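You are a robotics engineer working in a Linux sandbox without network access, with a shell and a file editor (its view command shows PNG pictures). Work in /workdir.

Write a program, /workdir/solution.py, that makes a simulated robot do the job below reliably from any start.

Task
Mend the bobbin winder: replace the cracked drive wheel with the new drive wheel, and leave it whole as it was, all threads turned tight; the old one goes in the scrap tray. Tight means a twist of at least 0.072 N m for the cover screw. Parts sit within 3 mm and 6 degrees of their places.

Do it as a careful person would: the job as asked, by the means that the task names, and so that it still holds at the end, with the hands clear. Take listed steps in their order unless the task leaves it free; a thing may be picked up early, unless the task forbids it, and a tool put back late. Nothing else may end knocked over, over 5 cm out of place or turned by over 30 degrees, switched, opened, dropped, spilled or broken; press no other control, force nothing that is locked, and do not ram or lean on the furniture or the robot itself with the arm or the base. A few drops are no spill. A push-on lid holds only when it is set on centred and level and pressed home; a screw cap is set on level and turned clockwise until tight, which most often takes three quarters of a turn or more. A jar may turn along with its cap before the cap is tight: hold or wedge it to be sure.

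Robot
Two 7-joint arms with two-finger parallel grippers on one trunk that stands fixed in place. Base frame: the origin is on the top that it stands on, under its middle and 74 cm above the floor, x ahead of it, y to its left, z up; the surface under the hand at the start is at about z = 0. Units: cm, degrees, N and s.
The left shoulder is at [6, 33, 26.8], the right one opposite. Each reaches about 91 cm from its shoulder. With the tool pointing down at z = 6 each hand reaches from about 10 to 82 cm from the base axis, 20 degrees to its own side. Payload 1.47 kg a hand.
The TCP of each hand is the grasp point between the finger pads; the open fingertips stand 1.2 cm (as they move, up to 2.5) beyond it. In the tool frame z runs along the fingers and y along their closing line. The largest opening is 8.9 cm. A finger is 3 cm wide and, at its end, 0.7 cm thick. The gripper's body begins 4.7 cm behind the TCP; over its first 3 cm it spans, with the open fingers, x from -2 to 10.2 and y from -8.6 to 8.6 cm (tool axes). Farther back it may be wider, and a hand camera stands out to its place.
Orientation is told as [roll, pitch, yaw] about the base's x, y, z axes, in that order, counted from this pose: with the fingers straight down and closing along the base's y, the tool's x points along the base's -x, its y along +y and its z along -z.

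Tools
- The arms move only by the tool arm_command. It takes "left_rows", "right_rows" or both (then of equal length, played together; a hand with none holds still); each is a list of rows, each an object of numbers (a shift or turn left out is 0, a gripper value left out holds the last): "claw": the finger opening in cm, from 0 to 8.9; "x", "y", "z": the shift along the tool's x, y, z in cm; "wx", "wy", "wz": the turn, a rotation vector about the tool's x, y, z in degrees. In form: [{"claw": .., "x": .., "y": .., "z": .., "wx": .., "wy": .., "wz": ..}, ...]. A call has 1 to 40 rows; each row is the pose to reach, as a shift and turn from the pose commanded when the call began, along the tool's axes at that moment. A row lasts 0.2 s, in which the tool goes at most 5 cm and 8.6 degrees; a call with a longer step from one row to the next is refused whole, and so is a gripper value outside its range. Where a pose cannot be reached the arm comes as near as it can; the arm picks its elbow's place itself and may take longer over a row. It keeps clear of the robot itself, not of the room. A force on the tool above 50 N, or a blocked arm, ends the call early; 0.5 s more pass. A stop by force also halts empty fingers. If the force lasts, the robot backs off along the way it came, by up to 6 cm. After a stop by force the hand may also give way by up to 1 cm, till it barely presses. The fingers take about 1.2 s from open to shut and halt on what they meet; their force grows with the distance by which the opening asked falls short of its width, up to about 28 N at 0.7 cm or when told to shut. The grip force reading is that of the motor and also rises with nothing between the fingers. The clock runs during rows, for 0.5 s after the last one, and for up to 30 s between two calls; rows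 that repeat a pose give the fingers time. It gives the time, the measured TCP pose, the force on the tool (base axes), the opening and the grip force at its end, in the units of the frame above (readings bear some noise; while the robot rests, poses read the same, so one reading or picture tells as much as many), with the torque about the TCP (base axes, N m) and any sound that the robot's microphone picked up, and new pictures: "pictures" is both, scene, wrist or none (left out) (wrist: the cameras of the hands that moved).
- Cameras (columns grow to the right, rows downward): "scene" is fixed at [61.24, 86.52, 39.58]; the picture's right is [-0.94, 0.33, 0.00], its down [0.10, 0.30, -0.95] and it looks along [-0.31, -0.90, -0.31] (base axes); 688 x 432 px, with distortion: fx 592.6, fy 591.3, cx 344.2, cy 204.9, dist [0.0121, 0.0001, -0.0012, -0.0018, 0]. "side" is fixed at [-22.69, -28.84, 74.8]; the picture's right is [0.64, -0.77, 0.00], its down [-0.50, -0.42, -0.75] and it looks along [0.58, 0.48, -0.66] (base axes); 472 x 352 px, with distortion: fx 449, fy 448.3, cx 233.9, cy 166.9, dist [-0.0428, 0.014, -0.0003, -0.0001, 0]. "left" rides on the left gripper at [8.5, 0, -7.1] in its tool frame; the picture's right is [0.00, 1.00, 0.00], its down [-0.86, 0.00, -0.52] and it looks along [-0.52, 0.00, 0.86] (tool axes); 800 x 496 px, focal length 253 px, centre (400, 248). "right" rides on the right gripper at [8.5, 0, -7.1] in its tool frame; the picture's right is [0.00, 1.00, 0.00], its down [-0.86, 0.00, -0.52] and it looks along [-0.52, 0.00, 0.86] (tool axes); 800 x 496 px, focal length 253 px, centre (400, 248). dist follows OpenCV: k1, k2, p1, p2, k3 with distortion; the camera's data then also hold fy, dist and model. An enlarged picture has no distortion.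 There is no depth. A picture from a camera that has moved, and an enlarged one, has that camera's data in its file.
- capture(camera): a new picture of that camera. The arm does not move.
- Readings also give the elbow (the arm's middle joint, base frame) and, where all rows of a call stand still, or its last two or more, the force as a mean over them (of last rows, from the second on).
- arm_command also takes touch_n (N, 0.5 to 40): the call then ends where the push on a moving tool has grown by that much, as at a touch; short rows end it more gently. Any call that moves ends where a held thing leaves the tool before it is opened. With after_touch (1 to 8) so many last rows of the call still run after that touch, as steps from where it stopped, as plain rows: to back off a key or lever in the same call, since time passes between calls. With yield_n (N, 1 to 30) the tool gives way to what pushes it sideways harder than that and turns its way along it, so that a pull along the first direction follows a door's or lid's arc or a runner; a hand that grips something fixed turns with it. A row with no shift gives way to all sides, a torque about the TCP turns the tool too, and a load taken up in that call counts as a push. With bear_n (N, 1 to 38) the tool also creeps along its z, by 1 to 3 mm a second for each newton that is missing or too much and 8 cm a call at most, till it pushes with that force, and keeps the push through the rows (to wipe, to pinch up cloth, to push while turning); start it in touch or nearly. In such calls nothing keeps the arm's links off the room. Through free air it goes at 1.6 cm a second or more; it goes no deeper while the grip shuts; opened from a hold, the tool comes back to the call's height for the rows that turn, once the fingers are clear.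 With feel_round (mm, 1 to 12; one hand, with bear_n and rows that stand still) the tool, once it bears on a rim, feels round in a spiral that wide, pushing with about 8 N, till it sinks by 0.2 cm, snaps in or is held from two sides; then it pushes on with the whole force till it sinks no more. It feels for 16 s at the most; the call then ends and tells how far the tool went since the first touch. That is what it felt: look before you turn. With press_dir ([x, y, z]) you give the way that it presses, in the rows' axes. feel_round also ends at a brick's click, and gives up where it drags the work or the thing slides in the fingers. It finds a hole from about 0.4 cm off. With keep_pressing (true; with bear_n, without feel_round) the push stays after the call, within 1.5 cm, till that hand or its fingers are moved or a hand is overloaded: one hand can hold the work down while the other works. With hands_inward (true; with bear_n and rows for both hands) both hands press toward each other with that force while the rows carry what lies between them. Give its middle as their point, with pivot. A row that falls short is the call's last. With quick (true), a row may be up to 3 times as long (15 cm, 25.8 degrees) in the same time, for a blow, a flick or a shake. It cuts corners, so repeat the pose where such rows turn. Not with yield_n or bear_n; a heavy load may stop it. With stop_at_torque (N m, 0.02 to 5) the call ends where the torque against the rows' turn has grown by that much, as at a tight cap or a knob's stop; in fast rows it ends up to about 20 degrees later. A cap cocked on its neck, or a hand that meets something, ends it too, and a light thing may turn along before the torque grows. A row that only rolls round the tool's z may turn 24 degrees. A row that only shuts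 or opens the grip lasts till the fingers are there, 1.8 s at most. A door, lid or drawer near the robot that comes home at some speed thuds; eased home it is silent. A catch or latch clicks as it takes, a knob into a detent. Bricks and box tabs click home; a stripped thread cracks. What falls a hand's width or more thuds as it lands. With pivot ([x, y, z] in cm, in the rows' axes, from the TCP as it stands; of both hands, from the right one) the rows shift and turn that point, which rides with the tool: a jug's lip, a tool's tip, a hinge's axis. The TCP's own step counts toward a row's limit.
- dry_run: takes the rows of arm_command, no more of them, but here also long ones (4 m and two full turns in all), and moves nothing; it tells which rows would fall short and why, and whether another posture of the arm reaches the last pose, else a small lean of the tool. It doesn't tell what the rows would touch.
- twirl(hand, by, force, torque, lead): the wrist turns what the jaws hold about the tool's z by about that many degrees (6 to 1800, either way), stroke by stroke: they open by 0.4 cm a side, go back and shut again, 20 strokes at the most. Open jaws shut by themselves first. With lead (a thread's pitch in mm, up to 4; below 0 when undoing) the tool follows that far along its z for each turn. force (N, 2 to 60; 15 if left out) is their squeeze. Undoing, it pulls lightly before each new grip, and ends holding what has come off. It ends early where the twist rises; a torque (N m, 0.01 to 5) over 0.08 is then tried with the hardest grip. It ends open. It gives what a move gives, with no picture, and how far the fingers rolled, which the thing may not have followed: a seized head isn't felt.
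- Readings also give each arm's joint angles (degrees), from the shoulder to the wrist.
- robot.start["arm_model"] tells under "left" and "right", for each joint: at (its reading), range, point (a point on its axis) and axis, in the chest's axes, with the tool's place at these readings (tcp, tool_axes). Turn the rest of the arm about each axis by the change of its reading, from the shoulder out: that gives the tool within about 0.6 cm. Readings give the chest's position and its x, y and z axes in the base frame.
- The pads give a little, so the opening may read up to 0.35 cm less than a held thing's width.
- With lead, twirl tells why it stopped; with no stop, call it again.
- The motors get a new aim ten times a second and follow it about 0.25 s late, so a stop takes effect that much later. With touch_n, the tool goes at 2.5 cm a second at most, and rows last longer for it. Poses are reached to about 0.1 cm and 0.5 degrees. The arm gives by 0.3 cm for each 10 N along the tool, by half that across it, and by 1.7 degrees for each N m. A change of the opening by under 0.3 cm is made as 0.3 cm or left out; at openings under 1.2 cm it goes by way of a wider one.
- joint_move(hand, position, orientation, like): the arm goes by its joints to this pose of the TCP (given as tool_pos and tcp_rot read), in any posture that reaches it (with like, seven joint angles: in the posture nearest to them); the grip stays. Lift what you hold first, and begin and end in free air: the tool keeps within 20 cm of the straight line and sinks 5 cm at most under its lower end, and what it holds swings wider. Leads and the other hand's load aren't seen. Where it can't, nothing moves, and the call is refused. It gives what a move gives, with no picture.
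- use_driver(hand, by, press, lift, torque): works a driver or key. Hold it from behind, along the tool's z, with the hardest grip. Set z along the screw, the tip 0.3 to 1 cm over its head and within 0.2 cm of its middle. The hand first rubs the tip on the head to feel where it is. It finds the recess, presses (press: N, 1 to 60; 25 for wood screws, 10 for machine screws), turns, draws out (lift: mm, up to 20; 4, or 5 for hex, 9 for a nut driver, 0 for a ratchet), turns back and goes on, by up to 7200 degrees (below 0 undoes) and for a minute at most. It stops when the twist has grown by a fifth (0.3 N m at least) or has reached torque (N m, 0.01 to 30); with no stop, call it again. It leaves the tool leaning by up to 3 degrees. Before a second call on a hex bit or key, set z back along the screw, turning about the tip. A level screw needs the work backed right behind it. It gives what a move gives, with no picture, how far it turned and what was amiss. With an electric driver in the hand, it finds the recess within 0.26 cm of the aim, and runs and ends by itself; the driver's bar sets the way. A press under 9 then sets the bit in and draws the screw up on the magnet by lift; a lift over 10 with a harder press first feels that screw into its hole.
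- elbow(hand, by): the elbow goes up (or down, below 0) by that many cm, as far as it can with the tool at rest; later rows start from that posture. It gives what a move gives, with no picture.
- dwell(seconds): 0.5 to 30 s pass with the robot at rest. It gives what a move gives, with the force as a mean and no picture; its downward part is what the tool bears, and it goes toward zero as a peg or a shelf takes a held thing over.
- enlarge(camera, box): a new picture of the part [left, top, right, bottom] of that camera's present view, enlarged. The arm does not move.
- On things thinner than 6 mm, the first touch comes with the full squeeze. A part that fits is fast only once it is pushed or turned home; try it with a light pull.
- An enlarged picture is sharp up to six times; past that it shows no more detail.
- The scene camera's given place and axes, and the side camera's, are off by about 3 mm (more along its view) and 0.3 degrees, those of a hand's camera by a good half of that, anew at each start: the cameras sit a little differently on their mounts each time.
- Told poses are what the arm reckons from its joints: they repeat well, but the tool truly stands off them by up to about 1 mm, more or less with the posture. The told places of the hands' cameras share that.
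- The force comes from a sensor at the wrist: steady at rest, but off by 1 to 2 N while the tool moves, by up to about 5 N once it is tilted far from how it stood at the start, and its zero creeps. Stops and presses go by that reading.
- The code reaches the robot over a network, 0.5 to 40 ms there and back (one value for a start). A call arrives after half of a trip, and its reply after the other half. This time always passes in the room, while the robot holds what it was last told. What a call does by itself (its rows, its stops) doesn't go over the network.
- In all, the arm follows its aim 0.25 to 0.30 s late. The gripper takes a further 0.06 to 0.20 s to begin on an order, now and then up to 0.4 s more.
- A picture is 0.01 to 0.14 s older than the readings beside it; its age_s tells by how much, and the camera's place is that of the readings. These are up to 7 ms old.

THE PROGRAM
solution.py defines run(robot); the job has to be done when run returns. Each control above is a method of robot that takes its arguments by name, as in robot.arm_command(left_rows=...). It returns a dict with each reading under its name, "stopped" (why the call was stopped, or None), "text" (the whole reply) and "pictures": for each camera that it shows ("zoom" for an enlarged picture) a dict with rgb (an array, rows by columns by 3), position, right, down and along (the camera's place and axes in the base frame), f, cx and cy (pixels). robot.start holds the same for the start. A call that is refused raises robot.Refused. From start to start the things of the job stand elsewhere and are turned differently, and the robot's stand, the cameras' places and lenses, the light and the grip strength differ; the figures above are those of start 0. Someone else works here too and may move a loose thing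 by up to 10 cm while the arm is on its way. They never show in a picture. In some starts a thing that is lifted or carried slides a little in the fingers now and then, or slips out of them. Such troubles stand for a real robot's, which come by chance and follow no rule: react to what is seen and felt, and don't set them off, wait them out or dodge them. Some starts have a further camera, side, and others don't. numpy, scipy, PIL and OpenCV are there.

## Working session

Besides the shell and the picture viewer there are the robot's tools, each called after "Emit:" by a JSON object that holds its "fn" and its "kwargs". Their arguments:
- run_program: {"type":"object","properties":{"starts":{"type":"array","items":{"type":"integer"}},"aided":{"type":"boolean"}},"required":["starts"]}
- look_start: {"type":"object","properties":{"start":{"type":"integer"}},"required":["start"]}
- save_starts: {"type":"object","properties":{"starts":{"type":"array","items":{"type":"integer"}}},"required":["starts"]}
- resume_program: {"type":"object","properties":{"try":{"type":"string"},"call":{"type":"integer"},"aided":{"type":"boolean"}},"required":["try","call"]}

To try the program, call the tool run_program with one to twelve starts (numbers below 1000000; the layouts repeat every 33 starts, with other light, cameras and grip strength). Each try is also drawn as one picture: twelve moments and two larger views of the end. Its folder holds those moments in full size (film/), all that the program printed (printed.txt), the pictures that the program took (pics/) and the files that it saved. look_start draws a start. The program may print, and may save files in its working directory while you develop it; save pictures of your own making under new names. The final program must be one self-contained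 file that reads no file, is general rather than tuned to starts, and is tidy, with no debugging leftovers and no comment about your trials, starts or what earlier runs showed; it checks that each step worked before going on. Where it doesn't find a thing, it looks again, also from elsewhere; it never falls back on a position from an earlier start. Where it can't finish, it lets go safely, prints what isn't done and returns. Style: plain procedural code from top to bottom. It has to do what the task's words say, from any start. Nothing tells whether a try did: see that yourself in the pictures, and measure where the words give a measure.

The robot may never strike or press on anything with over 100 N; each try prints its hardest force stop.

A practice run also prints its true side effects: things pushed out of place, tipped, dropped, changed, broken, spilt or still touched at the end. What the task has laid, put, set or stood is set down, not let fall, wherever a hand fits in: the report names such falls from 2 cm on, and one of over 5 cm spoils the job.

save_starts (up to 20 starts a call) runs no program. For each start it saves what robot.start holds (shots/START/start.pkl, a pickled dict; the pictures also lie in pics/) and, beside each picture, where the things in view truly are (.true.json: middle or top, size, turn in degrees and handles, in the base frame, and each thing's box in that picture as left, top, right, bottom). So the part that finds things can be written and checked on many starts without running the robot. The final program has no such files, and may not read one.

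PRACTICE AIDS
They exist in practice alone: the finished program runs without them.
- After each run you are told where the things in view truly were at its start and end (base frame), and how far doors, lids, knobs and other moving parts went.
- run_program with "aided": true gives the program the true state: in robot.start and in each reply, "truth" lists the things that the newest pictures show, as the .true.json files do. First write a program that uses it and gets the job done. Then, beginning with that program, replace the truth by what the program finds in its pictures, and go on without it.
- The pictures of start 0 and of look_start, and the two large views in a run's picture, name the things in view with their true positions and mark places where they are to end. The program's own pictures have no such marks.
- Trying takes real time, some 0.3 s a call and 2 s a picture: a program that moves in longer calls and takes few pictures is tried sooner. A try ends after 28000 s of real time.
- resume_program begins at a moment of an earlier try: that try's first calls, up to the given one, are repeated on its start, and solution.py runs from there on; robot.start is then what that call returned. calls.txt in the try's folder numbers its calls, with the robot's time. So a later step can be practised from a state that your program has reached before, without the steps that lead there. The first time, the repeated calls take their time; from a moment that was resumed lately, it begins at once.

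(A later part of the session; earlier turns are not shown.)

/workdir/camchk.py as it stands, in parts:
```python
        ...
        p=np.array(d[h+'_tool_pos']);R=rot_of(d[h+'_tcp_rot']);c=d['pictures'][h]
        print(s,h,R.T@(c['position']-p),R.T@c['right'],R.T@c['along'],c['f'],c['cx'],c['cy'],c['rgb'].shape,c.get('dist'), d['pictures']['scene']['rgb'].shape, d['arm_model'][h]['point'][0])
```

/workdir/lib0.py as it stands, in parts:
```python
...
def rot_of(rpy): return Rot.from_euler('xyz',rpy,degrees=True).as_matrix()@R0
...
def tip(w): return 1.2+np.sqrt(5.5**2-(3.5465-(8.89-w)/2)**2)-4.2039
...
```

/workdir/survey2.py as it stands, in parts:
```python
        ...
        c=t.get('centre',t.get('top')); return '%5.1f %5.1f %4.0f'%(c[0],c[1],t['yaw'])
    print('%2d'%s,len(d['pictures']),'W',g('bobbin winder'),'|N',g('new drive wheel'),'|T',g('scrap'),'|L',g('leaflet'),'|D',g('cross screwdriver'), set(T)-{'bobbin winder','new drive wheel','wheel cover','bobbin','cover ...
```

```bash
cd /workdir; grep -v ">> \['time_s: [0-9.]*'\]" runs/012_start0/printed.txt | cut -c1-175 | sed 's/cover screw/S/g'
```

```text
    mv [18.42 -0.38 23.77] t 259.3 pos [18.44, -0.38, 23.77] [-0.2, 5.0, 34.4] F [-0.1, -0.3, -1.0] T [0.06, -0.01, -0.01] w 2.6 g 27.8 None 
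    mv [18.4  8.6 26. ] t 262.2 pos [18.4, 8.62, 26.01] [0.0, -0.1, -60.0] F [0.2, -0.2, -0.8] T [0.03, 0.03, 0.0] w 2.6 g 28.3 None 
[52.9, -8.3, 19.4, 120.1, 2.9, 67.8, -49.0]
    mv [18.4  8.6 21.7] t 263.2 pos [18.43, 8.68, 21.68] [0.1, -0.1, -59.9] F [-0.1, -0.1, -0.6] T [0.02, -0.03, 0.0] w 2.6 g 28.2 None 
     t 326.0 pos [18.76, 7.22, 20.68] [0.5, 6.3, 161.7] F [-0.5, 0.1, 0.4] T [0.02, -0.03, 0.0] w 2.6 g 27.5 the bit has found no recess 
   >> ['time_s: 326.0', 'turned: 0.0', 'stopped: the bit has found no recess'] ['stopped', 'text', 'time_s', 'turned', 'truth', 'pictures']
[30.5, -9.7, 43.2, 128.3, 0.4, 59.5, 91.4]
       [('S', [18.4, 8.6, 8.0], -88.0, 0), ('S', [18.6, -0.2, 8.5], 126.0, 0), ('cross screwdriver', [18.8, 7.2, 15.7], 72.0, 2)]
    back t 327.2 pos [18.8, 7.17, 20.63] [-5.0, 3.9, 107.8] F [-0.5, 0.1, -0.3] T [-0.01, -0.11, 0.01] w 2.6 g 27.8 None 
[24.3, -11.2, 48.7, 128.7, 2.5, 59.0, 143.3]
    touch t 328.3 pos [18.79, 7.21, 20.63] [-5.0, 3.9, 108.0] F [-0.8, -0.2, 0.5] T [-0.01, -0.09, 0.01] w 2.6 g 27.9 stopped in row 3 (right hand): the force on the tool chan
    bear t 329.6 pos [18.81, 7.25, 20.64] [-5.1, 3.9, 108.0] F [-1.2, -1.3, 7.7] T [-0.11, -0.06, 0.01] w 2.6 g 28.0 None 
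    turn t 331.4 pos [18.89, 7.49, 20.65] [3.8, 4.9, -161.9] F [-0.9, 0.5, 7.7] T [0.03, -0.03, 0.0] w 2.6 g 27.8 None 
   >> ['time_s: 331.4', "right joints allow a turn about the tool's z of: [160.0, -230.0]"] ['stopped', 'text', 'time_s', "right joints allow a turn about the tool's z of", 't
    turn t 333.1 pos [18.83, 7.26, 20.44] [5.1, -3.8, -72.3] F [-1.3, 0.0, 5.8] T [-0.13, -0.05, -0.01] w 2.6 g 28.0 None 
   >> ['time_s: 333.1', "right joints allow a turn about the tool's z of: [250.0, -140.0]"] ['stopped', 'text', 'time_s', "right joints allow a turn about the tool's z of", 't
    turn t 334.9 pos [18.88, 7.2, 20.0] [-4.4, -5.2, 18.3] F [1.5, -0.3, -0.4] T [0.0, -0.31, 0.02] w 2.6 g 27.7 None 
   >> ['time_s: 334.9', "right joints allow a turn about the tool's z of: [340.0, -50.0]"] ['stopped', 'text', 'time_s', "right joints allow a turn about the tool's z of", 'tr
       [('S', [18.4, 8.6, 8.0], -88.0, 0), ('S', [18.6, -0.2, 8.5], 126.0, 0), ('cross screwdriver', [19.8, 7.1, 15.1], -72.0, 15)]
    lift t 335.8 pos [18.75, 7.26, 20.73] [-4.2, -4.9, 18.2] F [-0.5, -0.1, -0.6] T [0.02, -0.09, 0.01] w 2.6 g 27.9 None 
    back t 338.8 pos [18.74, 7.16, 20.73] [-4.9, 4.4, 111.1] F [-0.4, -0.2, -0.5] T [0.01, -0.06, 0.02] w 2.6 g 28.2 None 
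[23.0, -11.6, 50.2, 128.6, 2.7, 59.3, 139.9]
    touch t 339.9 pos [18.72, 7.28, 20.6] [-4.9, 4.4, 111.1] F [-0.7, -0.3, 0.4] T [0.02, -0.1, 0.01] w 2.6 g 28.4 stopped in row 3 (right hand): the force on the tool changed
    bear t 341.2 pos [18.77, 7.3, 20.6] [-4.9, 4.3, 111.1] F [-1.8, -1.2, 7.9] T [-0.05, 0.04, 0.01] w 2.6 g 28.0 None 
    turn t 343.0 pos [18.83, 7.49, 20.65] [4.2, 5.2, -158.8] F [0.4, 1.2, 7.6] T [0.07, -0.13, 0.01] w 2.6 g 27.7 None 
   >> ['time_s: 343.0', "right joints allow a turn about the tool's z of: [160.0, -230.0]"] ['stopped', 'text', 'time_s', "right joints allow a turn about the tool's z of", 't
    turn t 344.7 pos [18.82, 7.36, 20.39] [4.5, -4.5, -69.1] F [-1.8, -0.6, 5.4] T [-0.25, 0.01, -0.03] w 2.6 g 28.2 None 
   >> ['time_s: 344.7', "right joints allow a turn about the tool's z of: [250.0, -140.0]"] ['stopped', 'text', 'time_s', "right joints allow a turn about the tool's z of", 't
    turn t 346.6 pos [18.96, 7.2, 19.38] [-4.3, -5.1, 21.3] F [0.6, 0.1, -0.6] T [0.02, -0.27, 0.03] w 2.6 g 27.5 None 
   >> ['time_s: 346.6', "right joints allow a turn about the tool's z of: [340.0, -50.0]"] ['stopped', 'text', 'time_s', "right joints allow a turn about the tool's z of", 'tr
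       [('S', [18.4, 8.6, 8.0], -88.0, 0), ('S', [18.6, -0.2, 8.5], 126.0, 0), ('cross screwdriver', [19.9, 7.2, 14.5], -69.0, 16)]
    lift t 347.5 pos [18.76, 7.19, 20.11] [-4.2, -4.8, 21.2] F [-0.3, -0.1, -0.5] T [0.02, -0.06, 0.02] w 2.6 g 28.2 None 
    back t 350.5 pos [18.75, 7.43, 20.6] [-4.6, 4.4, 111.0] F [-2.4, -1.8, 9.2] T [-0.11, 0.12, 0.03] w 2.6 g 27.8 None 
[23.0, -10.5, 50.3, 128.0, 2.0, 59.4, 140.6]
    touch t 351.5 pos [18.72, 7.36, 20.61] [-4.7, 4.4, 110.9] F [-0.7, 0.1, 0.4] T [0.01, -0.04, 0.02] w 2.6 g 28.1 stopped in row 2 (right hand): the force on the tool change
    bear t 352.9 pos [18.78, 7.34, 20.6] [-4.6, 4.2, 111.0] F [-1.7, -1.3, 8.1] T [-0.04, 0.07, 0.02] w 2.6 g 28.0 None 
    turn t 354.7 pos [18.87, 7.42, 20.61] [3.9, 4.8, -158.7] F [-1.0, 1.8, 6.2] T [0.14, 0.06, -0.01] w 2.6 g 27.6 None 
   >> ['time_s: 354.7', "right joints allow a turn about the tool's z of: [160.0, -230.0]"] ['stopped', 'text', 'time_s', "right joints allow a turn about the tool's z of", 't
    turn t 356.5 pos [18.84, 7.2, 20.33] [4.9, -4.2, -69.2] F [-1.4, -0.2, 5.2] T [-0.12, -0.04, -0.01] w 2.6 g 27.8 None 
   >> ['time_s: 356.5', "right joints allow a turn about the tool's z of: [250.0, -140.0]"] ['stopped', 'text', 'time_s', "right joints allow a turn about the tool's z of", 't
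    turn t 358.2 pos [18.91, 7.23, 19.19] [-4.4, -4.8, 21.4] F [-0.7, 0.0, -0.4] T [0.0, -0.11, 0.01] w 2.6 g 28.0 None 
   >> ['time_s: 358.2', "right joints allow a turn about the tool's z of: [340.0, -50.0]"] ['stopped', 'text', 'time_s', "right joints allow a turn about the tool's z of", 'tr
       [('S', [18.4, 8.6, 8.0], -88.0, 0), ('S', [18.6, -0.2, 8.5], 126.0, 0), ('cross screwdriver', [19.9, 7.2, 14.3], -68.0, 16)]
    lift t 359.2 pos [18.8, 7.2, 19.82] [-4.5, -4.7, 21.3] F [-0.5, -0.3, -0.5] T [0.04, -0.08, 0.02] w 2.6 g 28.0 None 
```

```bash
cd /workdir
python3 - <<'E'
import cv2,numpy as np
def crop(f,box,s):
    im=cv2.imread(f)[box[1]:box[3],box[0]:box[2]]
    im=(255*(im/255.)**0.6).astype(np.uint8)
    return cv2.resize(im,(500,500),interpolation=cv2.INTER_CUBIC)
R='runs/'
ims=[crop(R+'004_start0/g0.png',(280,90,520,330),2),crop(R+'004_start0/g0.png',(630,140,720,230),2),crop(R+'004_start0/c2.png',(310,90,590,370),2),
crop(R+'009_start0/d3.png',(340,200,460,320),2),crop(R+'011_start0/u1.png',(340,250,470,380),2),crop(R+'003_start0/leaf1.png',(70,20,190,140),2)]
cv2.imwrite('v/a.png',np.vstack([np.hstack(ims[:3]),np.hstack(ims[3:])]))
E
```

```text
(no output)
```

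View /workdir/v/a.png

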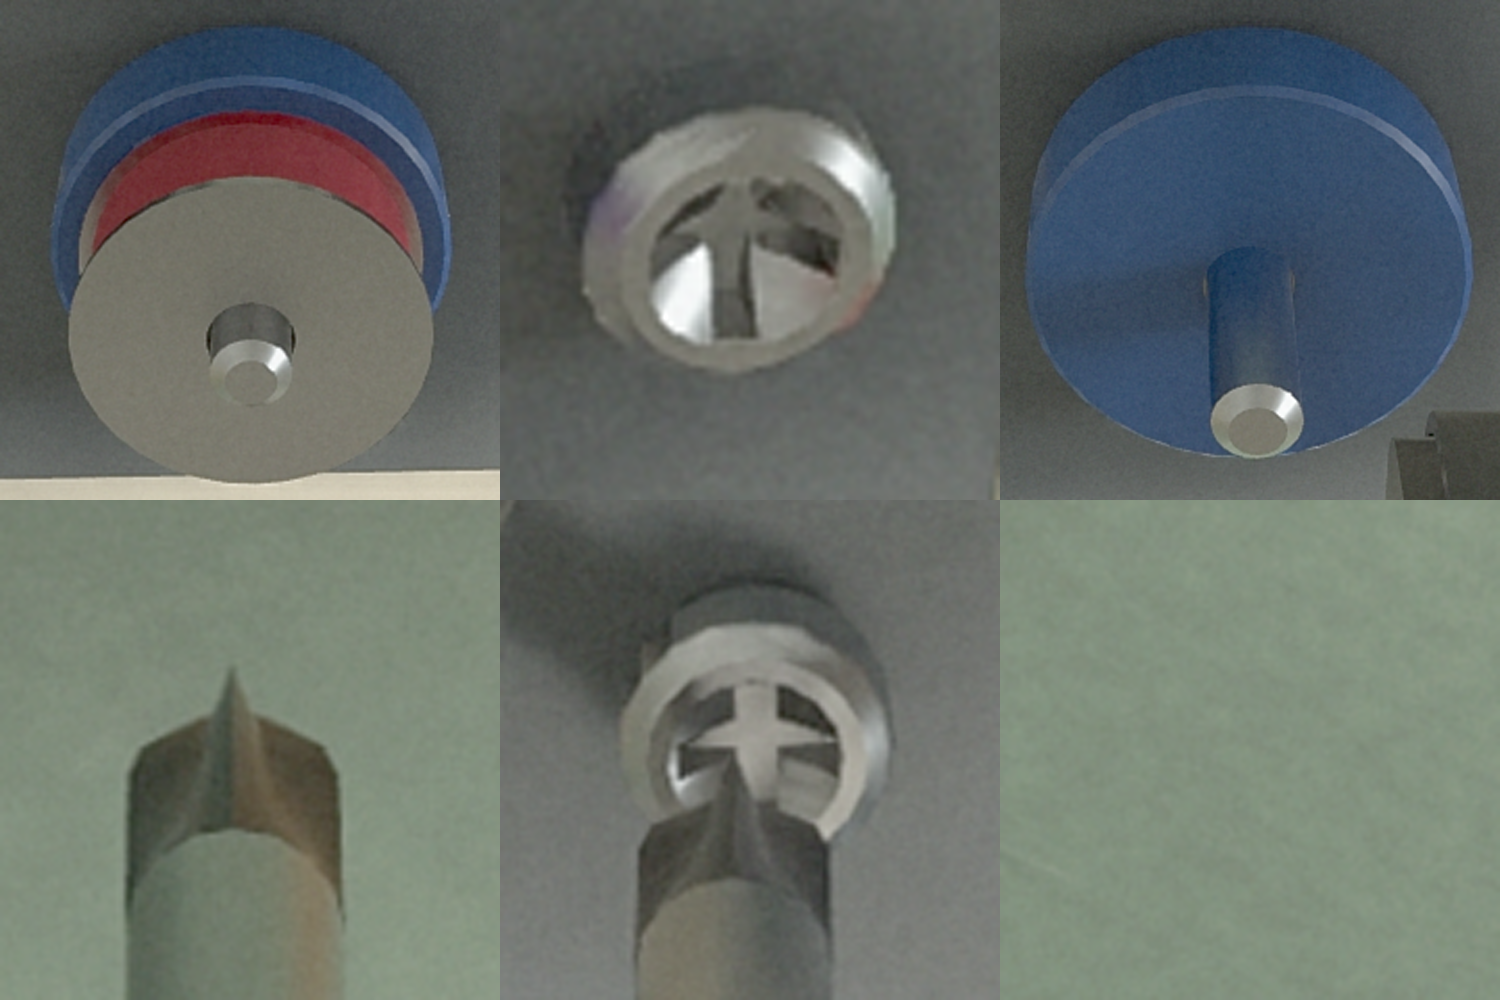

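```bash
cd /workdir; cat > vis.py <<'E'
import numpy as np, cv2
from scipy.spatial.transform import Rotation as Rot
UP=np.array([0.,0.,1.])
def unit(v):
    v=np.asarray(v,float); return v/np.linalg.norm(v,axis=-1,keepdims=True)
def turn(v): return Rot.from_rotvec(v,degrees=True).as_matrix()
def spin(a): return turn([0,0,a])
def camera(pic,mount=np.zeros(6)):
    A=np.column_stack([pic['right'],pic['down'],pic['along']])
    u,_,vt=np.linalg.svd(A); A=u@vt
    return dict(eye=pic['position']+A@mount[:3],axes=A@turn(mount[3:6]),f=pic['f'],c=np.array([pic['cx'],pic['cy']])-.5,size=pic['rgb'].shape[1::-1])
def project(cam,P):
    d=(P-cam['eye'])@cam['axes']
    return cam['c']+cam['f']*d[...,:2]/np.maximum(d[...,2:],1e-3)
def lathe(at,profile,rings=(),sides=(),R=np.eye(3),bores=()):
    return dict(at=np.asarray(at,float),R=R,profile=np.asarray(profile,float),rings=rings,sides=sides,bores=bores)
def box(at,R,lo,hi,lines=''):
    return dict(at=np.asarray(at,float),R=R,lo=np.asarray(lo,float),hi=np.asarray(hi,float),lines=lines)
def outline(s,eye):
    P,T=[np.zeros((0,3))],[np.zeros((0,3))]
    if 'profile' in s:
        for r,z,n in s['rings']:
            a=np.linspace(0,2*np.pi,n,endpoint=False); c,d=np.cos(a),np.sin(a)
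            P.append(np.c_[r*c,r*d,z+0*a]); T.append(np.c_[-d,c,0*a])
        e=(eye-s['at'])@s['R']
        for r,z0,z1,n in s['sides']:
            for sg in(-1,1):
                a=np.arctan2(e[1],e[0])+sg*np.arccos(min(1,r/np.hypot(e[0],e[1])))
                z=np.linspace(z0,z1,n)
                P.append(np.c_[r*np.cos(a)+0*z,r*np.sin(a)+0*z,z]); T.append(np.tile(UP,(n,1)))
    else:
        (x0,y0,z0),(x1,y1,z1)=s['lo'],s['hi']
        C=np.array([[x0,y0],[x1,y0],[x1,y1],[x0,y1]])
        seg=[]
        for i in range(4):
            if 't' in s['lines']: seg.append(([*C[i-1],z1],[*C[i],z1],40 if i%2 else 24))
            if 'b' in s['lines']: seg.append(([*C[i-1],z0],[*C[i],z0],30 if i%2 else 16))
            if 'v' in s['lines']: seg.append(([*C[i],z0],[*C[i],z1],8))
        for a,b,n in seg:
            a,b=np.array(a),np.array(b); t=np.linspace(.06,.94,n)[:,None]
            P.append(a+t*(b-a)); T.append(np.tile(unit(b-a),(n,1)))
    return s['at']+np.vstack(P)@s['R'].T,np.vstack(T)@s['R'].T
def inside(s,P,margin=0.):
    q=(P-s['at'])@s['R']
    if 'profile' in s:
        r,z=s['profile'].T
        rad=np.hypot(q[...,0],q[...,1])
        return (q[...,2]>z[0]-margin)&(q[...,2]<z[-1]+margin)&(rad<np.interp(q[...,2],z,r)+margin)
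    return np.all((q>s['lo']-margin)&(q<s['hi']+margin),axis=-1)
STEPS=np.r_[np.arange(.03,1,.03),np.arange(1,4,.06),np.arange(4,14,.2)]
def seen(solids,P,cam):
    ray=P[:,None]+unit(cam['eye']-P)[:,None]*STEPS[:,None]
    ok=np.ones(len(P),bool)
    for s in solids: ok&=~inside(s,ray,-.004).any(1)
    p=project(cam,P)
    return ok&np.all((p>4)&(p<np.array(cam['size'])-5),1)
def outlines(solids,cam):
    o=[outline(s,cam['eye']) for s in solids]
    return np.vstack([a for a,_ in o]),np.vstack([b for _,b in o])
def tone(pic):
    if 'tone' not in pic: pic['tone']=cv2.GaussianBlur(np.sqrt(pic['rgb'].astype(np.float32)/255+.01),(0,0),.9)
    return pic['tone']
def sample(img,p):
    p=p.astype(np.float32)
    return cv2.remap(img,p[...,0].reshape(len(p),-1),p[...,1].reshape(len(p),-1),cv2.INTER_LINEAR,borderMode=cv2.BORDER_REPLICATE).reshape(p.shape[:-1]+img.shape[2:])
def normals(cam,P,T):
    p=project(cam,P); t=unit(project(cam,P+.01*T)-p+1e-9)
    return p,t,np.c_[-t[:,1],t[:,0]]
def edge_profile(pic,p,t,n,reach):
    d=np.arange(-reach-1,reach+1.01,.5)
    v=sample(tone(pic),p[:,None,None]+d[:,None,None]*n[:,None,None]+np.array([-2,0,2.])[:,None]*t[:,None,None]).mean(2)
    return d[2:-2],np.linalg.norm(v[:,4:]-v[:,:-4],axis=-1)/2
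def fit(pics,scene,x0,slack,reaches=(12,8,5,3,3)):
    """scene(x,i)->(cam,solids). slack: prior sigma."""
    x0=np.array(x0,float); x=x0.copy(); slack=np.array(slack,float); free=np.flatnonzero(slack>0)
    for reach in reaches:
        J,res,w,dbg=[],[],[],[]
        for i,pic in enumerate(pics):
            cam,solids=scene(x,i); P,T=outlines(solids,cam); ok=seen(solids,P,cam)
            if not ok.any(): dbg.append(None); continue
            p,t,n=normals(cam,P[ok],T[ok])
            d,g=edge_profile(pic,p,t,n,reach)
            peak=(g[:,1:-1]>=g[:,:-2])&(g[:,1:-1]>g[:,2:])
            k=1+np.argmax(peak*np.sqrt(g[:,1:-1])*np.exp(-.8*(d[1:-1]/reach)**2),1); m=np.arange(len(k))
            a,b,c=g[m,k-1],g[m,k],g[m,k+1]
            off=d[k]+.25*(c-a)/np.maximum(2*b-a-c,1e-9).clip(np.abs(c-a)+1e-9)
            cols=[]
            for j in free:
                y=x.copy(); y[j]+=1e-3; cam2,s2=scene(y,i)
                cols.append(((project(cam2,outlines(s2,cam2)[0][ok])-p)*n).sum(1)/1e-3)
            J.append(np.array(cols).T); res.append(off); w.append(peak.any(1)*np.clip(b/.02,0,1)**2); dbg.append((p,n,off,w[-1]))
        if not J: return x,0.,None
        J,res,w=np.vstack(J),np.concatenate(res),np.concatenate(w)
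        dx=np.zeros(len(free)); pr=1/slack[free]**2
        for scale in np.geomspace(reach,max(.7,reach/5),6):
            u=w/(1+((res-J@dx)/scale)**2)**2/(4*scale**2)
            dx=np.linalg.solve(J.T@(J*u[:,None])+np.diag(pr),J.T@(u*res)+pr*(x0-x)[free])
        x[free]+=dx
    e=res-J@dx
    fit.dbg=dbg; fit.sd=np.sqrt(np.diag(np.linalg.inv(J.T@(J*u[:,None])+np.diag(pr)))); fit.rms=np.sqrt((u*e**2).sum()/u.sum())
    return x,float(np.mean((w>.1)&(np.abs(e)<1.2)))
def draw(pics,scene,x,name='v/a.png',cols=2,sc=1):
    out=[]
    for i,pic in enumerate(pics):
        im=(255*(pic['rgb'][...,::-1]/255.)**.7).astype(np.uint8).copy()
        im=cv2.resize(im,None,fx=sc,fy=sc,interpolation=cv2.INTER_CUBIC)
        cam,s=scene(x,i); P,T=outlines(s,cam); ok=seen(s,P,cam)
        for p in project(cam,P[ok]): cv2.circle(im,tuple(int(v) for v in np.round(((p+.5)*sc-.5)*16)),12,(0,255,255),-1,cv2.LINE_AA,4)
        out.append(im)
    H=max(i.shape[0] for i in out);W=max(i.shape[1] for i in out)
    out=[np.pad(i,((0,H-i.shape[0]),(0,W-i.shape[1]),(0,0))) for i in out]
    while len(out)%cols: out.append(out[0]*0)
    cv2.imwrite(name,np.vstack([np.hstack(out[i:i+cols]) for i in range(0,len(out),cols)]))
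E
cat > cal1.py <<'E'
from vis import *
import pickle
np.set_printoptions(precision=3,suppress=True,linewidth=200)
pics=[pickle.load(open(f'runs/{f}.pkl','rb')) for f in ['004_start0/g0','004_start0/g1','004_start0/g2','003_start0/w2']]
names='mx my mz rx ry rz x y z yaw  L W cx cy  rb zb rc zc0 zs'.split()
x0=[0,0,0,0,0,0,18.5,4.2,0,-88, 5.4,2.9,0,0, 1.25,10.5,1.5,8.5,11]
sl=[.2,.2,.2,.2,.2,.2,.2,.2,.0,2, .1,.1,.05,.05,.1,.1,.1,.1,.1]
def scene(x,i):
    at=x[6:9];R=spin(x[9]);L,W,cx,cy,rb,zb,rc,zc0,zs=x[10:]
    return camera(pics[i],x[:6]),[box(at,R,[-L+cx,-W+cy,5.5],[L+cx,W+cy,8.4],'tbv'),
      lathe(at,[(rb,9.4),(rb,zb)],[(rb,zb,60)]),lathe(at,[(rc,8.5),(rc,9.4)],[(rc,zc0,60)],[(rc,8.7,9.2,6)]),
      lathe(at,[(.25,8),(.25,zs-.1),(.15,zs)],[(.25,zs-.1,20),(.15,zs,14)])]
x,q=fit(pics,scene,x0,sl,(20,14,8,5,3,3)); print(q,fit.rms); print(dict(zip(names,np.round(x,3).tolist()))); print(fit.sd)
draw(pics,scene,x)
E
python3 cal1.py
```

```text
0.7688679245283019 0.3286770657201349
{'mx': -0.04, 'my': -0.228, 'mz': 0.311, 'rx': -0.049, 'ry': 0.035, 'rz': -0.004, 'x': 18.487, 'y': 4.185, 'z': 0.0, 'yaw': -88.562, 'L': 5.413, 'W': 2.898, 'cx': 0.017, 'cy': -0.013, 'rb': 1.29, 'zb': 10.531, 'rc': 1.508, 'zc0': 8.578, 'zs': 10.984}
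[0.032 0.024 0.048 0.076 0.112 0.169 0.003 0.003 0.199 0.017 0.009 0.005 0.006 0.005 0.013 0.006 0.018 0.015]
```

View /workdir/v/a.png

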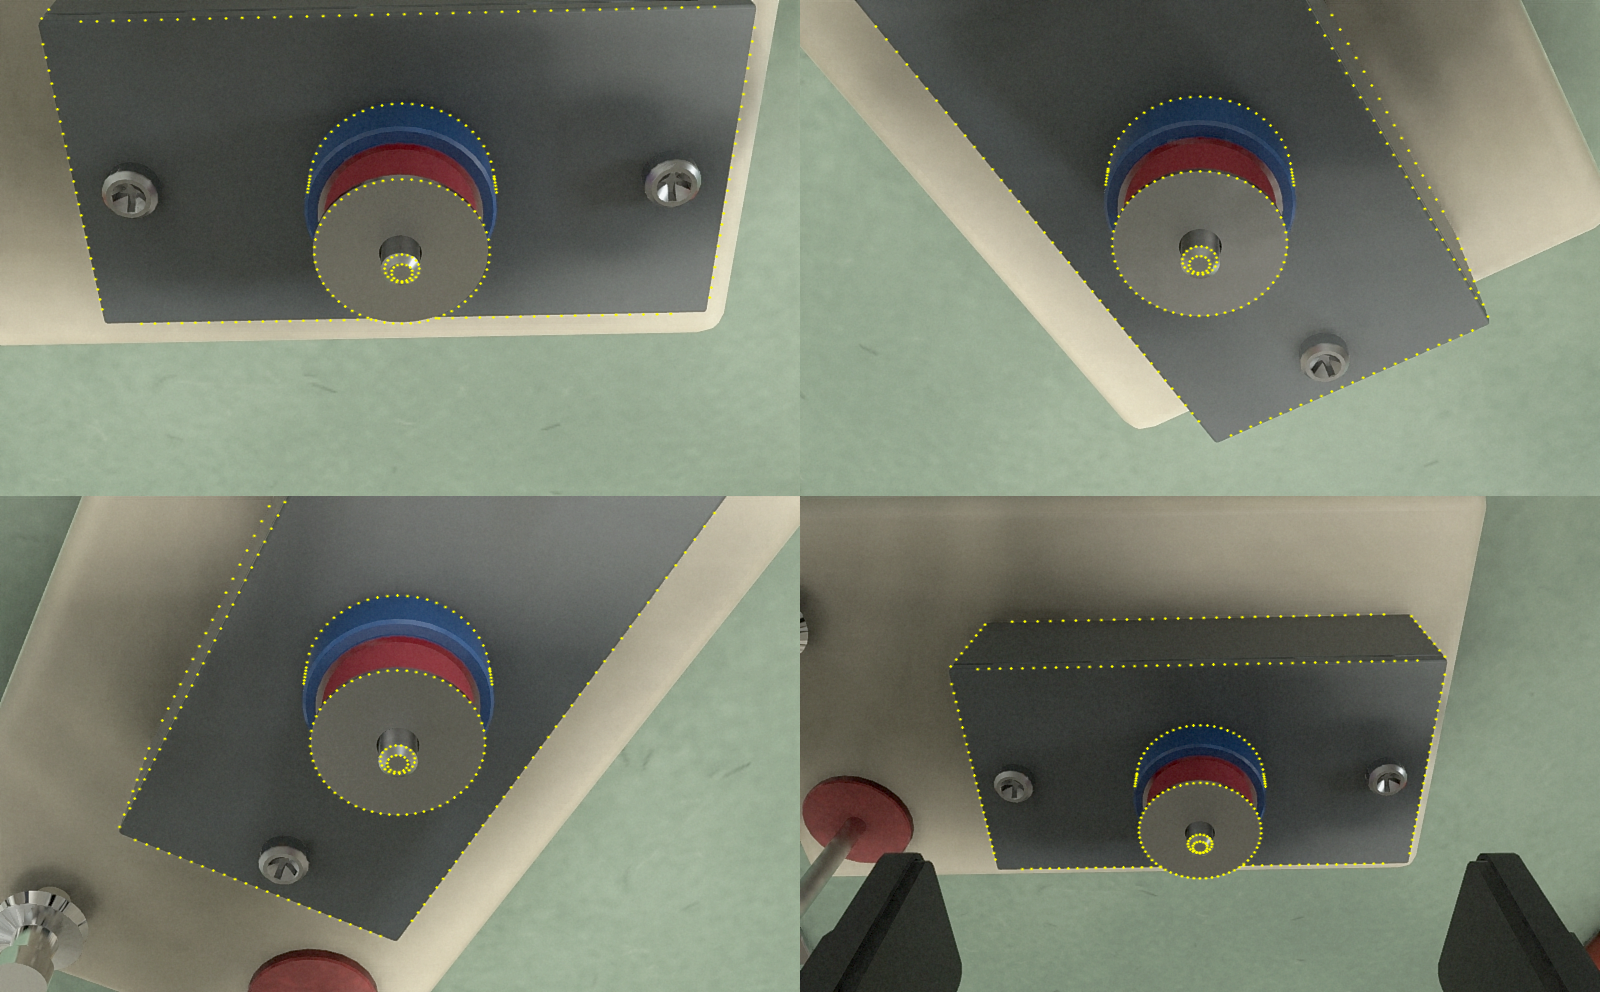

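```bash
cd /workdir; for d in runs/*; do echo $d $(stat -c %y $d/solution.py | cut -c12-19) $(stat -c %y $d/film.png | cut -c12-19) $(stat -c %y $d | cut -c12-19) $(tail -1 $d/calls.txt); done; ls -la --time-style=full-iso runs/012_start0 runs/011_start0 | cut -c30-; ps aux | head -20
```

```text
runs/003_start0 12:02:23 00:00:00 12:02:45 11 7.0 s enlarge
runs/004_start0 12:04:29 00:00:00 12:06:13 45 50.4 s capture
runs/005_start0 12:07:05 00:00:00 12:10:20 51 58.5 s enlarge
runs/006_start0 12:11:29 00:00:00 12:12:19 40 45.3 s capture
runs/007_start0 12:13:00 00:00:00 12:13:39 41 45.6 s capture
runs/008_start0 12:14:07 00:00:00 12:16:17 60 65.8 s enlarge
runs/009_start0 12:16:58 00:00:00 12:19:22 81 92.8 s capture
runs/010_start0 12:19:57 00:00:00 12:21:19 80 93.5 s arm_command
runs/011_start0 12:21:40 00:00:00 12:30:52 92 287.3 s enlarge
runs/012_start0 12:32:50 00:00:00 12:44:51 121 359.2 s arm_command


4096 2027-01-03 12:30:52.563298136 +0000 .
4096 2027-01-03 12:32:50.771303122 +0000 ..
1900 1970-01-01 00:00:00.000000000 +0000 calls.txt
4096 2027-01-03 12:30:52.555298135 +0000 film
7939 1970-01-01 00:00:00.000000000 +0000 film.png
4096 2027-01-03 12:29:58.850046590 +0000 pics
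2075 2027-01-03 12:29:58.231295844 +0000 printed.txt
3893 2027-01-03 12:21:40.101947118 +0000 solution.py
1313 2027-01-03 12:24:27.032869456 +0000 u0.pkl
3429 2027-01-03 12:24:27.031281875 +0000 u0.png
1313 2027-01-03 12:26:23.967787034 +0000 u1.pkl
0411 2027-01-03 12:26:23.963286807 +0000 u1.png
1313 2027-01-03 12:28:26.365112499 +0000 u2.pkl
6253 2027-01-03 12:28:26.363291969 +0000 u2.png
1313 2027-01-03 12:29:58.877998820 +0000 u3.pkl
1207 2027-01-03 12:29:58.875295871 +0000 u3.png



4096 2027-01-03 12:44:51.087333503 +0000 .
4096 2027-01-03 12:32:50.771303122 +0000 ..
2569 1970-01-01 00:00:00.000000000 +0000 calls.txt
1385 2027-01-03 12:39:47.045483020 +0000 e0.pkl
1082 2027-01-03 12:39:47.043320679 +0000 e0.png
1363 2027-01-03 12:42:31.351081630 +0000 e1.pkl
0560 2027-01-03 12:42:31.347327609 +0000 e1.png
1385 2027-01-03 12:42:36.319327819 +0000 f0.pkl
5319 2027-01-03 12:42:36.315327819 +0000 f0.png
1385 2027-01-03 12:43:14.751329440 +0000 f1.pkl
4074 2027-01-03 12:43:14.747329440 +0000 f1.png
1385 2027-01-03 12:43:47.527482496 +0000 f2.pkl
4429 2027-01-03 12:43:47.523330822 +0000 f2.png
4096 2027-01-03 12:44:51.079333503 +0000 film
6852 1970-01-01 00:00:00.000000000 +0000 film.png
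4096 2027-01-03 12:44:12.892170658 +0000 pics
6287 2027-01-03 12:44:14.684592210 +0000 printed.txt
4776 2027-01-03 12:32:50.777022121 +0000 solution.py
USER       PID %CPU %MEM    VSZ   RSS TTY      STAT START   TIME COMMAND
root         1  0.2  0.3  64756 12660 ?        S<Ll 11:23   0:12 /process_api --firecracker-init --addr 0.0.0.0:2024 --max-ws-buffer-size 32768 --block-local-connections --log-vsock-port 5002 --control-vsock-port 5001 --listen-vsock-port 2024 --tcp-readiness-only --auth-required
root         2  0.0  0.0      0     0 ?        S    11:23   0:00 [kthreadd]
root         3  0.0  0.0      0     0 ?        S    11:23   0:00 [pool_workqueue_release]
root         4  0.0  0.0      0     0 ?        I<   11:23   0:00 [kworker/R-rcu_gp]
root         5  0.0  0.0      0     0 ?        I<   11:23   0:00 [kworker/R-sync_wq]
root         6  0.0  0.0      0     0 ?        I<   11:23   0:00 [kworker/R-kvfree_rcu_reclaim]
root         7  0.0  0.0      0     0 ?        I<   11:23   0:00 [kworker/R-slub_flushwq]
root         8  0.0  0.0      0     0 ?        I<   11:23   0:00 [kworker/R-netns]
root        10  0.0  0.0      0     0 ?        I<   11:23   0:00 [kworker/0:0H-kblockd]
root        13  0.0  0.0      0     0 ?        I<   11:23   0:00 [kworker/R-mm_percpu_wq]
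root        14  0.0  0.0      0     0 ?        S    11:23   0:00 [ksoftirqd/0]
root        15  0.0  0.0      0     0 ?        I    11:23   0:00 [rcu_preempt]
root        16  0.0  0.0      0     0 ?        S    11:23   0:00 [rcu_exp_par_gp_kthread_worker/0]
root        17  0.0  0.0      0     0 ?        S    11:23   0:00 [rcu_exp_gp_kthread_worker]
root        18  0.0  0.0      0     0 ?        S    11:23   0:00 [migration/0]
root        19  0.0  0.0      0     0 ?        I<   11:23   0:00 [kworker/R-vmap_drain]
root        20  0.0  0.0      0     0 ?        I<   11:23   0:00 [kworker/R-vmap_drain_helpers]
root        21  0.0  0.0      0     0 ?        S    11:23   0:00 [cpuhp/0]
root        22  0.0  0.0      0     0 ?        S    11:23   0:00 [cpuhp/1]
```

```bash
cd /workdir
python3 - <<'E'
import cv2,numpy as np
def crop(f,box,sz):
    im=cv2.imread(f)[box[1]:box[3],box[0]:box[2]]
    im=(255*(im/255.)**0.6).astype(np.uint8)
    return cv2.resize(im,sz,interpolation=cv2.INTER_CUBIC)
R='runs/009_start0/'
ims=[crop(R+'s1.png',(260,0,360,230),(300,690)),crop(R+'d0.png',(310,30,470,330),(368,690)),crop(R+'d1.png',(300,160,500,400),(575,690)),crop('runs/003_start0/leaf1.png',(70,20,190,140),(300,690))]
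a=cv2.imread('runs/003_start0/leaf1.png'); 
ims[3]=crop('runs/003_start0/leaf1.png',(570,20,690,135),(720,690))
cv2.imwrite('v/a.png',np.hstack(ims))
E
```

```text
(no output)
```

View /workdir/v/a.png

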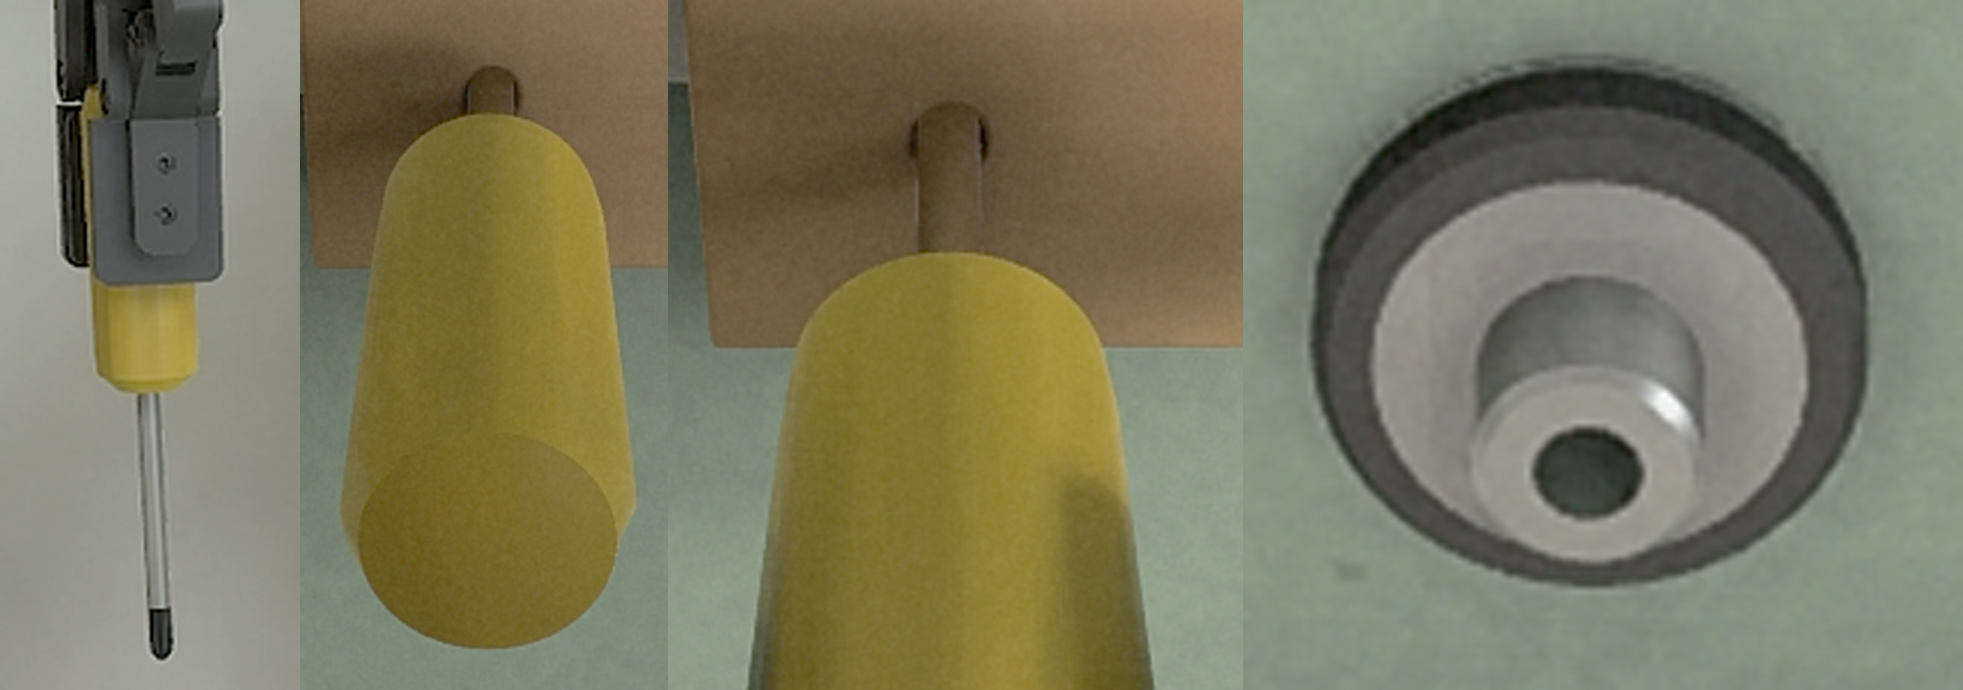

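```bash
cd /workdir; cat > cal2.py <<'E'
from vis import *
from lib0 import rot_of
import pickle
np.set_printoptions(precision=3,suppress=True,linewidth=200)
M=np.array([-.04,-.228,.311,-.05,.035,0])
pics=[pickle.load(open(f'runs/{f}.pkl','rb')) for f in ['009_start0/d0','009_start0/d1','009_start0/d2','009_start0/d3','009_start0/d4','009_start0/s1']]
names='x y z tx ty  hx hy hz htx hty  rs zd zh0 rh zh1 rt sx sy'.split()
x0=[34.0,-24.1,.5,0,1,  .2,0,12.25,0,1, .28,1.3,7.4,1.3,14.1,1.05,0,0]
sl=[.3,.3,0.01,1,1, .3,.3,.02,1,1, .05,.3,.3,.02,.3,.1,1,1]
def driver(at,R,rs,zd,zh0,rh,zh1,rt):
    return lathe(at,[(.05,0),(rs,.4),(rs,zh0-.45),(1,zh0-.44),(rh,zh0),(rh,zh1),(rt,14.6)],[(rs,zd,24),(rh,zh0,50),(rt,14.6,50)],[(rs,.7,6,24),(rh,zh0+.2,zh1-.2,20)],R)
st=pics[2]['state']
def scene(x,i):
    cam=camera(pics[i],M)
    if i<2: return cam,[driver(x[:3],turn([x[3],x[4],0]),*x[10:16]),box([0,0,0],np.eye(3),[0,-50,0],[50,0,4.])]
    s=pics[i].get('state',st); p=np.array(s['right_tool_pos']);R=rot_of(s['right_tcp_rot'])
    if i==5: cam=camera(pics[i],np.r_[x[16:18],0,0,0,0])
    else:
        A=np.column_stack([pics[i]['right'],pics[i]['down'],pics[i]['along']])
    return cam,[driver(p+R@x[5:8],R@np.diag([-1,1,-1])@turn([x[8],x[9],0]),*x[10:16]),box(p,R,[-1.5,1.3,-5],[1.5,2.5,2.5]),box(p,R,[-1.5,-2.5,-5],[1.5,-1.3,2.5])]
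x,q=fit(pics,scene,x0,sl,(24,20,14,8,5,3,3)); print(q,fit.rms); print(dict(zip(names,np.round(x,3).tolist()))); print(fit.sd)
draw(pics,scene,x,cols=3)
im=cv2.imread('v/a.png'); cv2.imwrite('v/a.png',np.vstack([np.hstack([im[r*496:r*496+496,c*800+200:c*800+600] for r in range(2) for c in range(3)])]))
E
python3 cal2.py
```

```text
0.8102466793168881 0.29361305145948696
{'x': 34.141, 'y': -24.095, 'z': 0.5, 'tx': 0.231, 'ty': 0.054, 'hx': 0.3, 'hy': -0.045, 'hz': 12.251, 'htx': -0.285, 'hty': 1.562, 'rs': 0.298, 'zd': 1.465, 'zh0': 7.44, 'rh': 1.282, 'zh1': 14.1, 'rt': 1.083, 'sx': 0.175, 'sy': 0.385}
[0.064 0.013 0.01  0.065 0.261 0.034 0.004 0.02  0.047 0.152 0.002 0.063 0.047 0.005 0.3   0.005 0.032 0.058]
```

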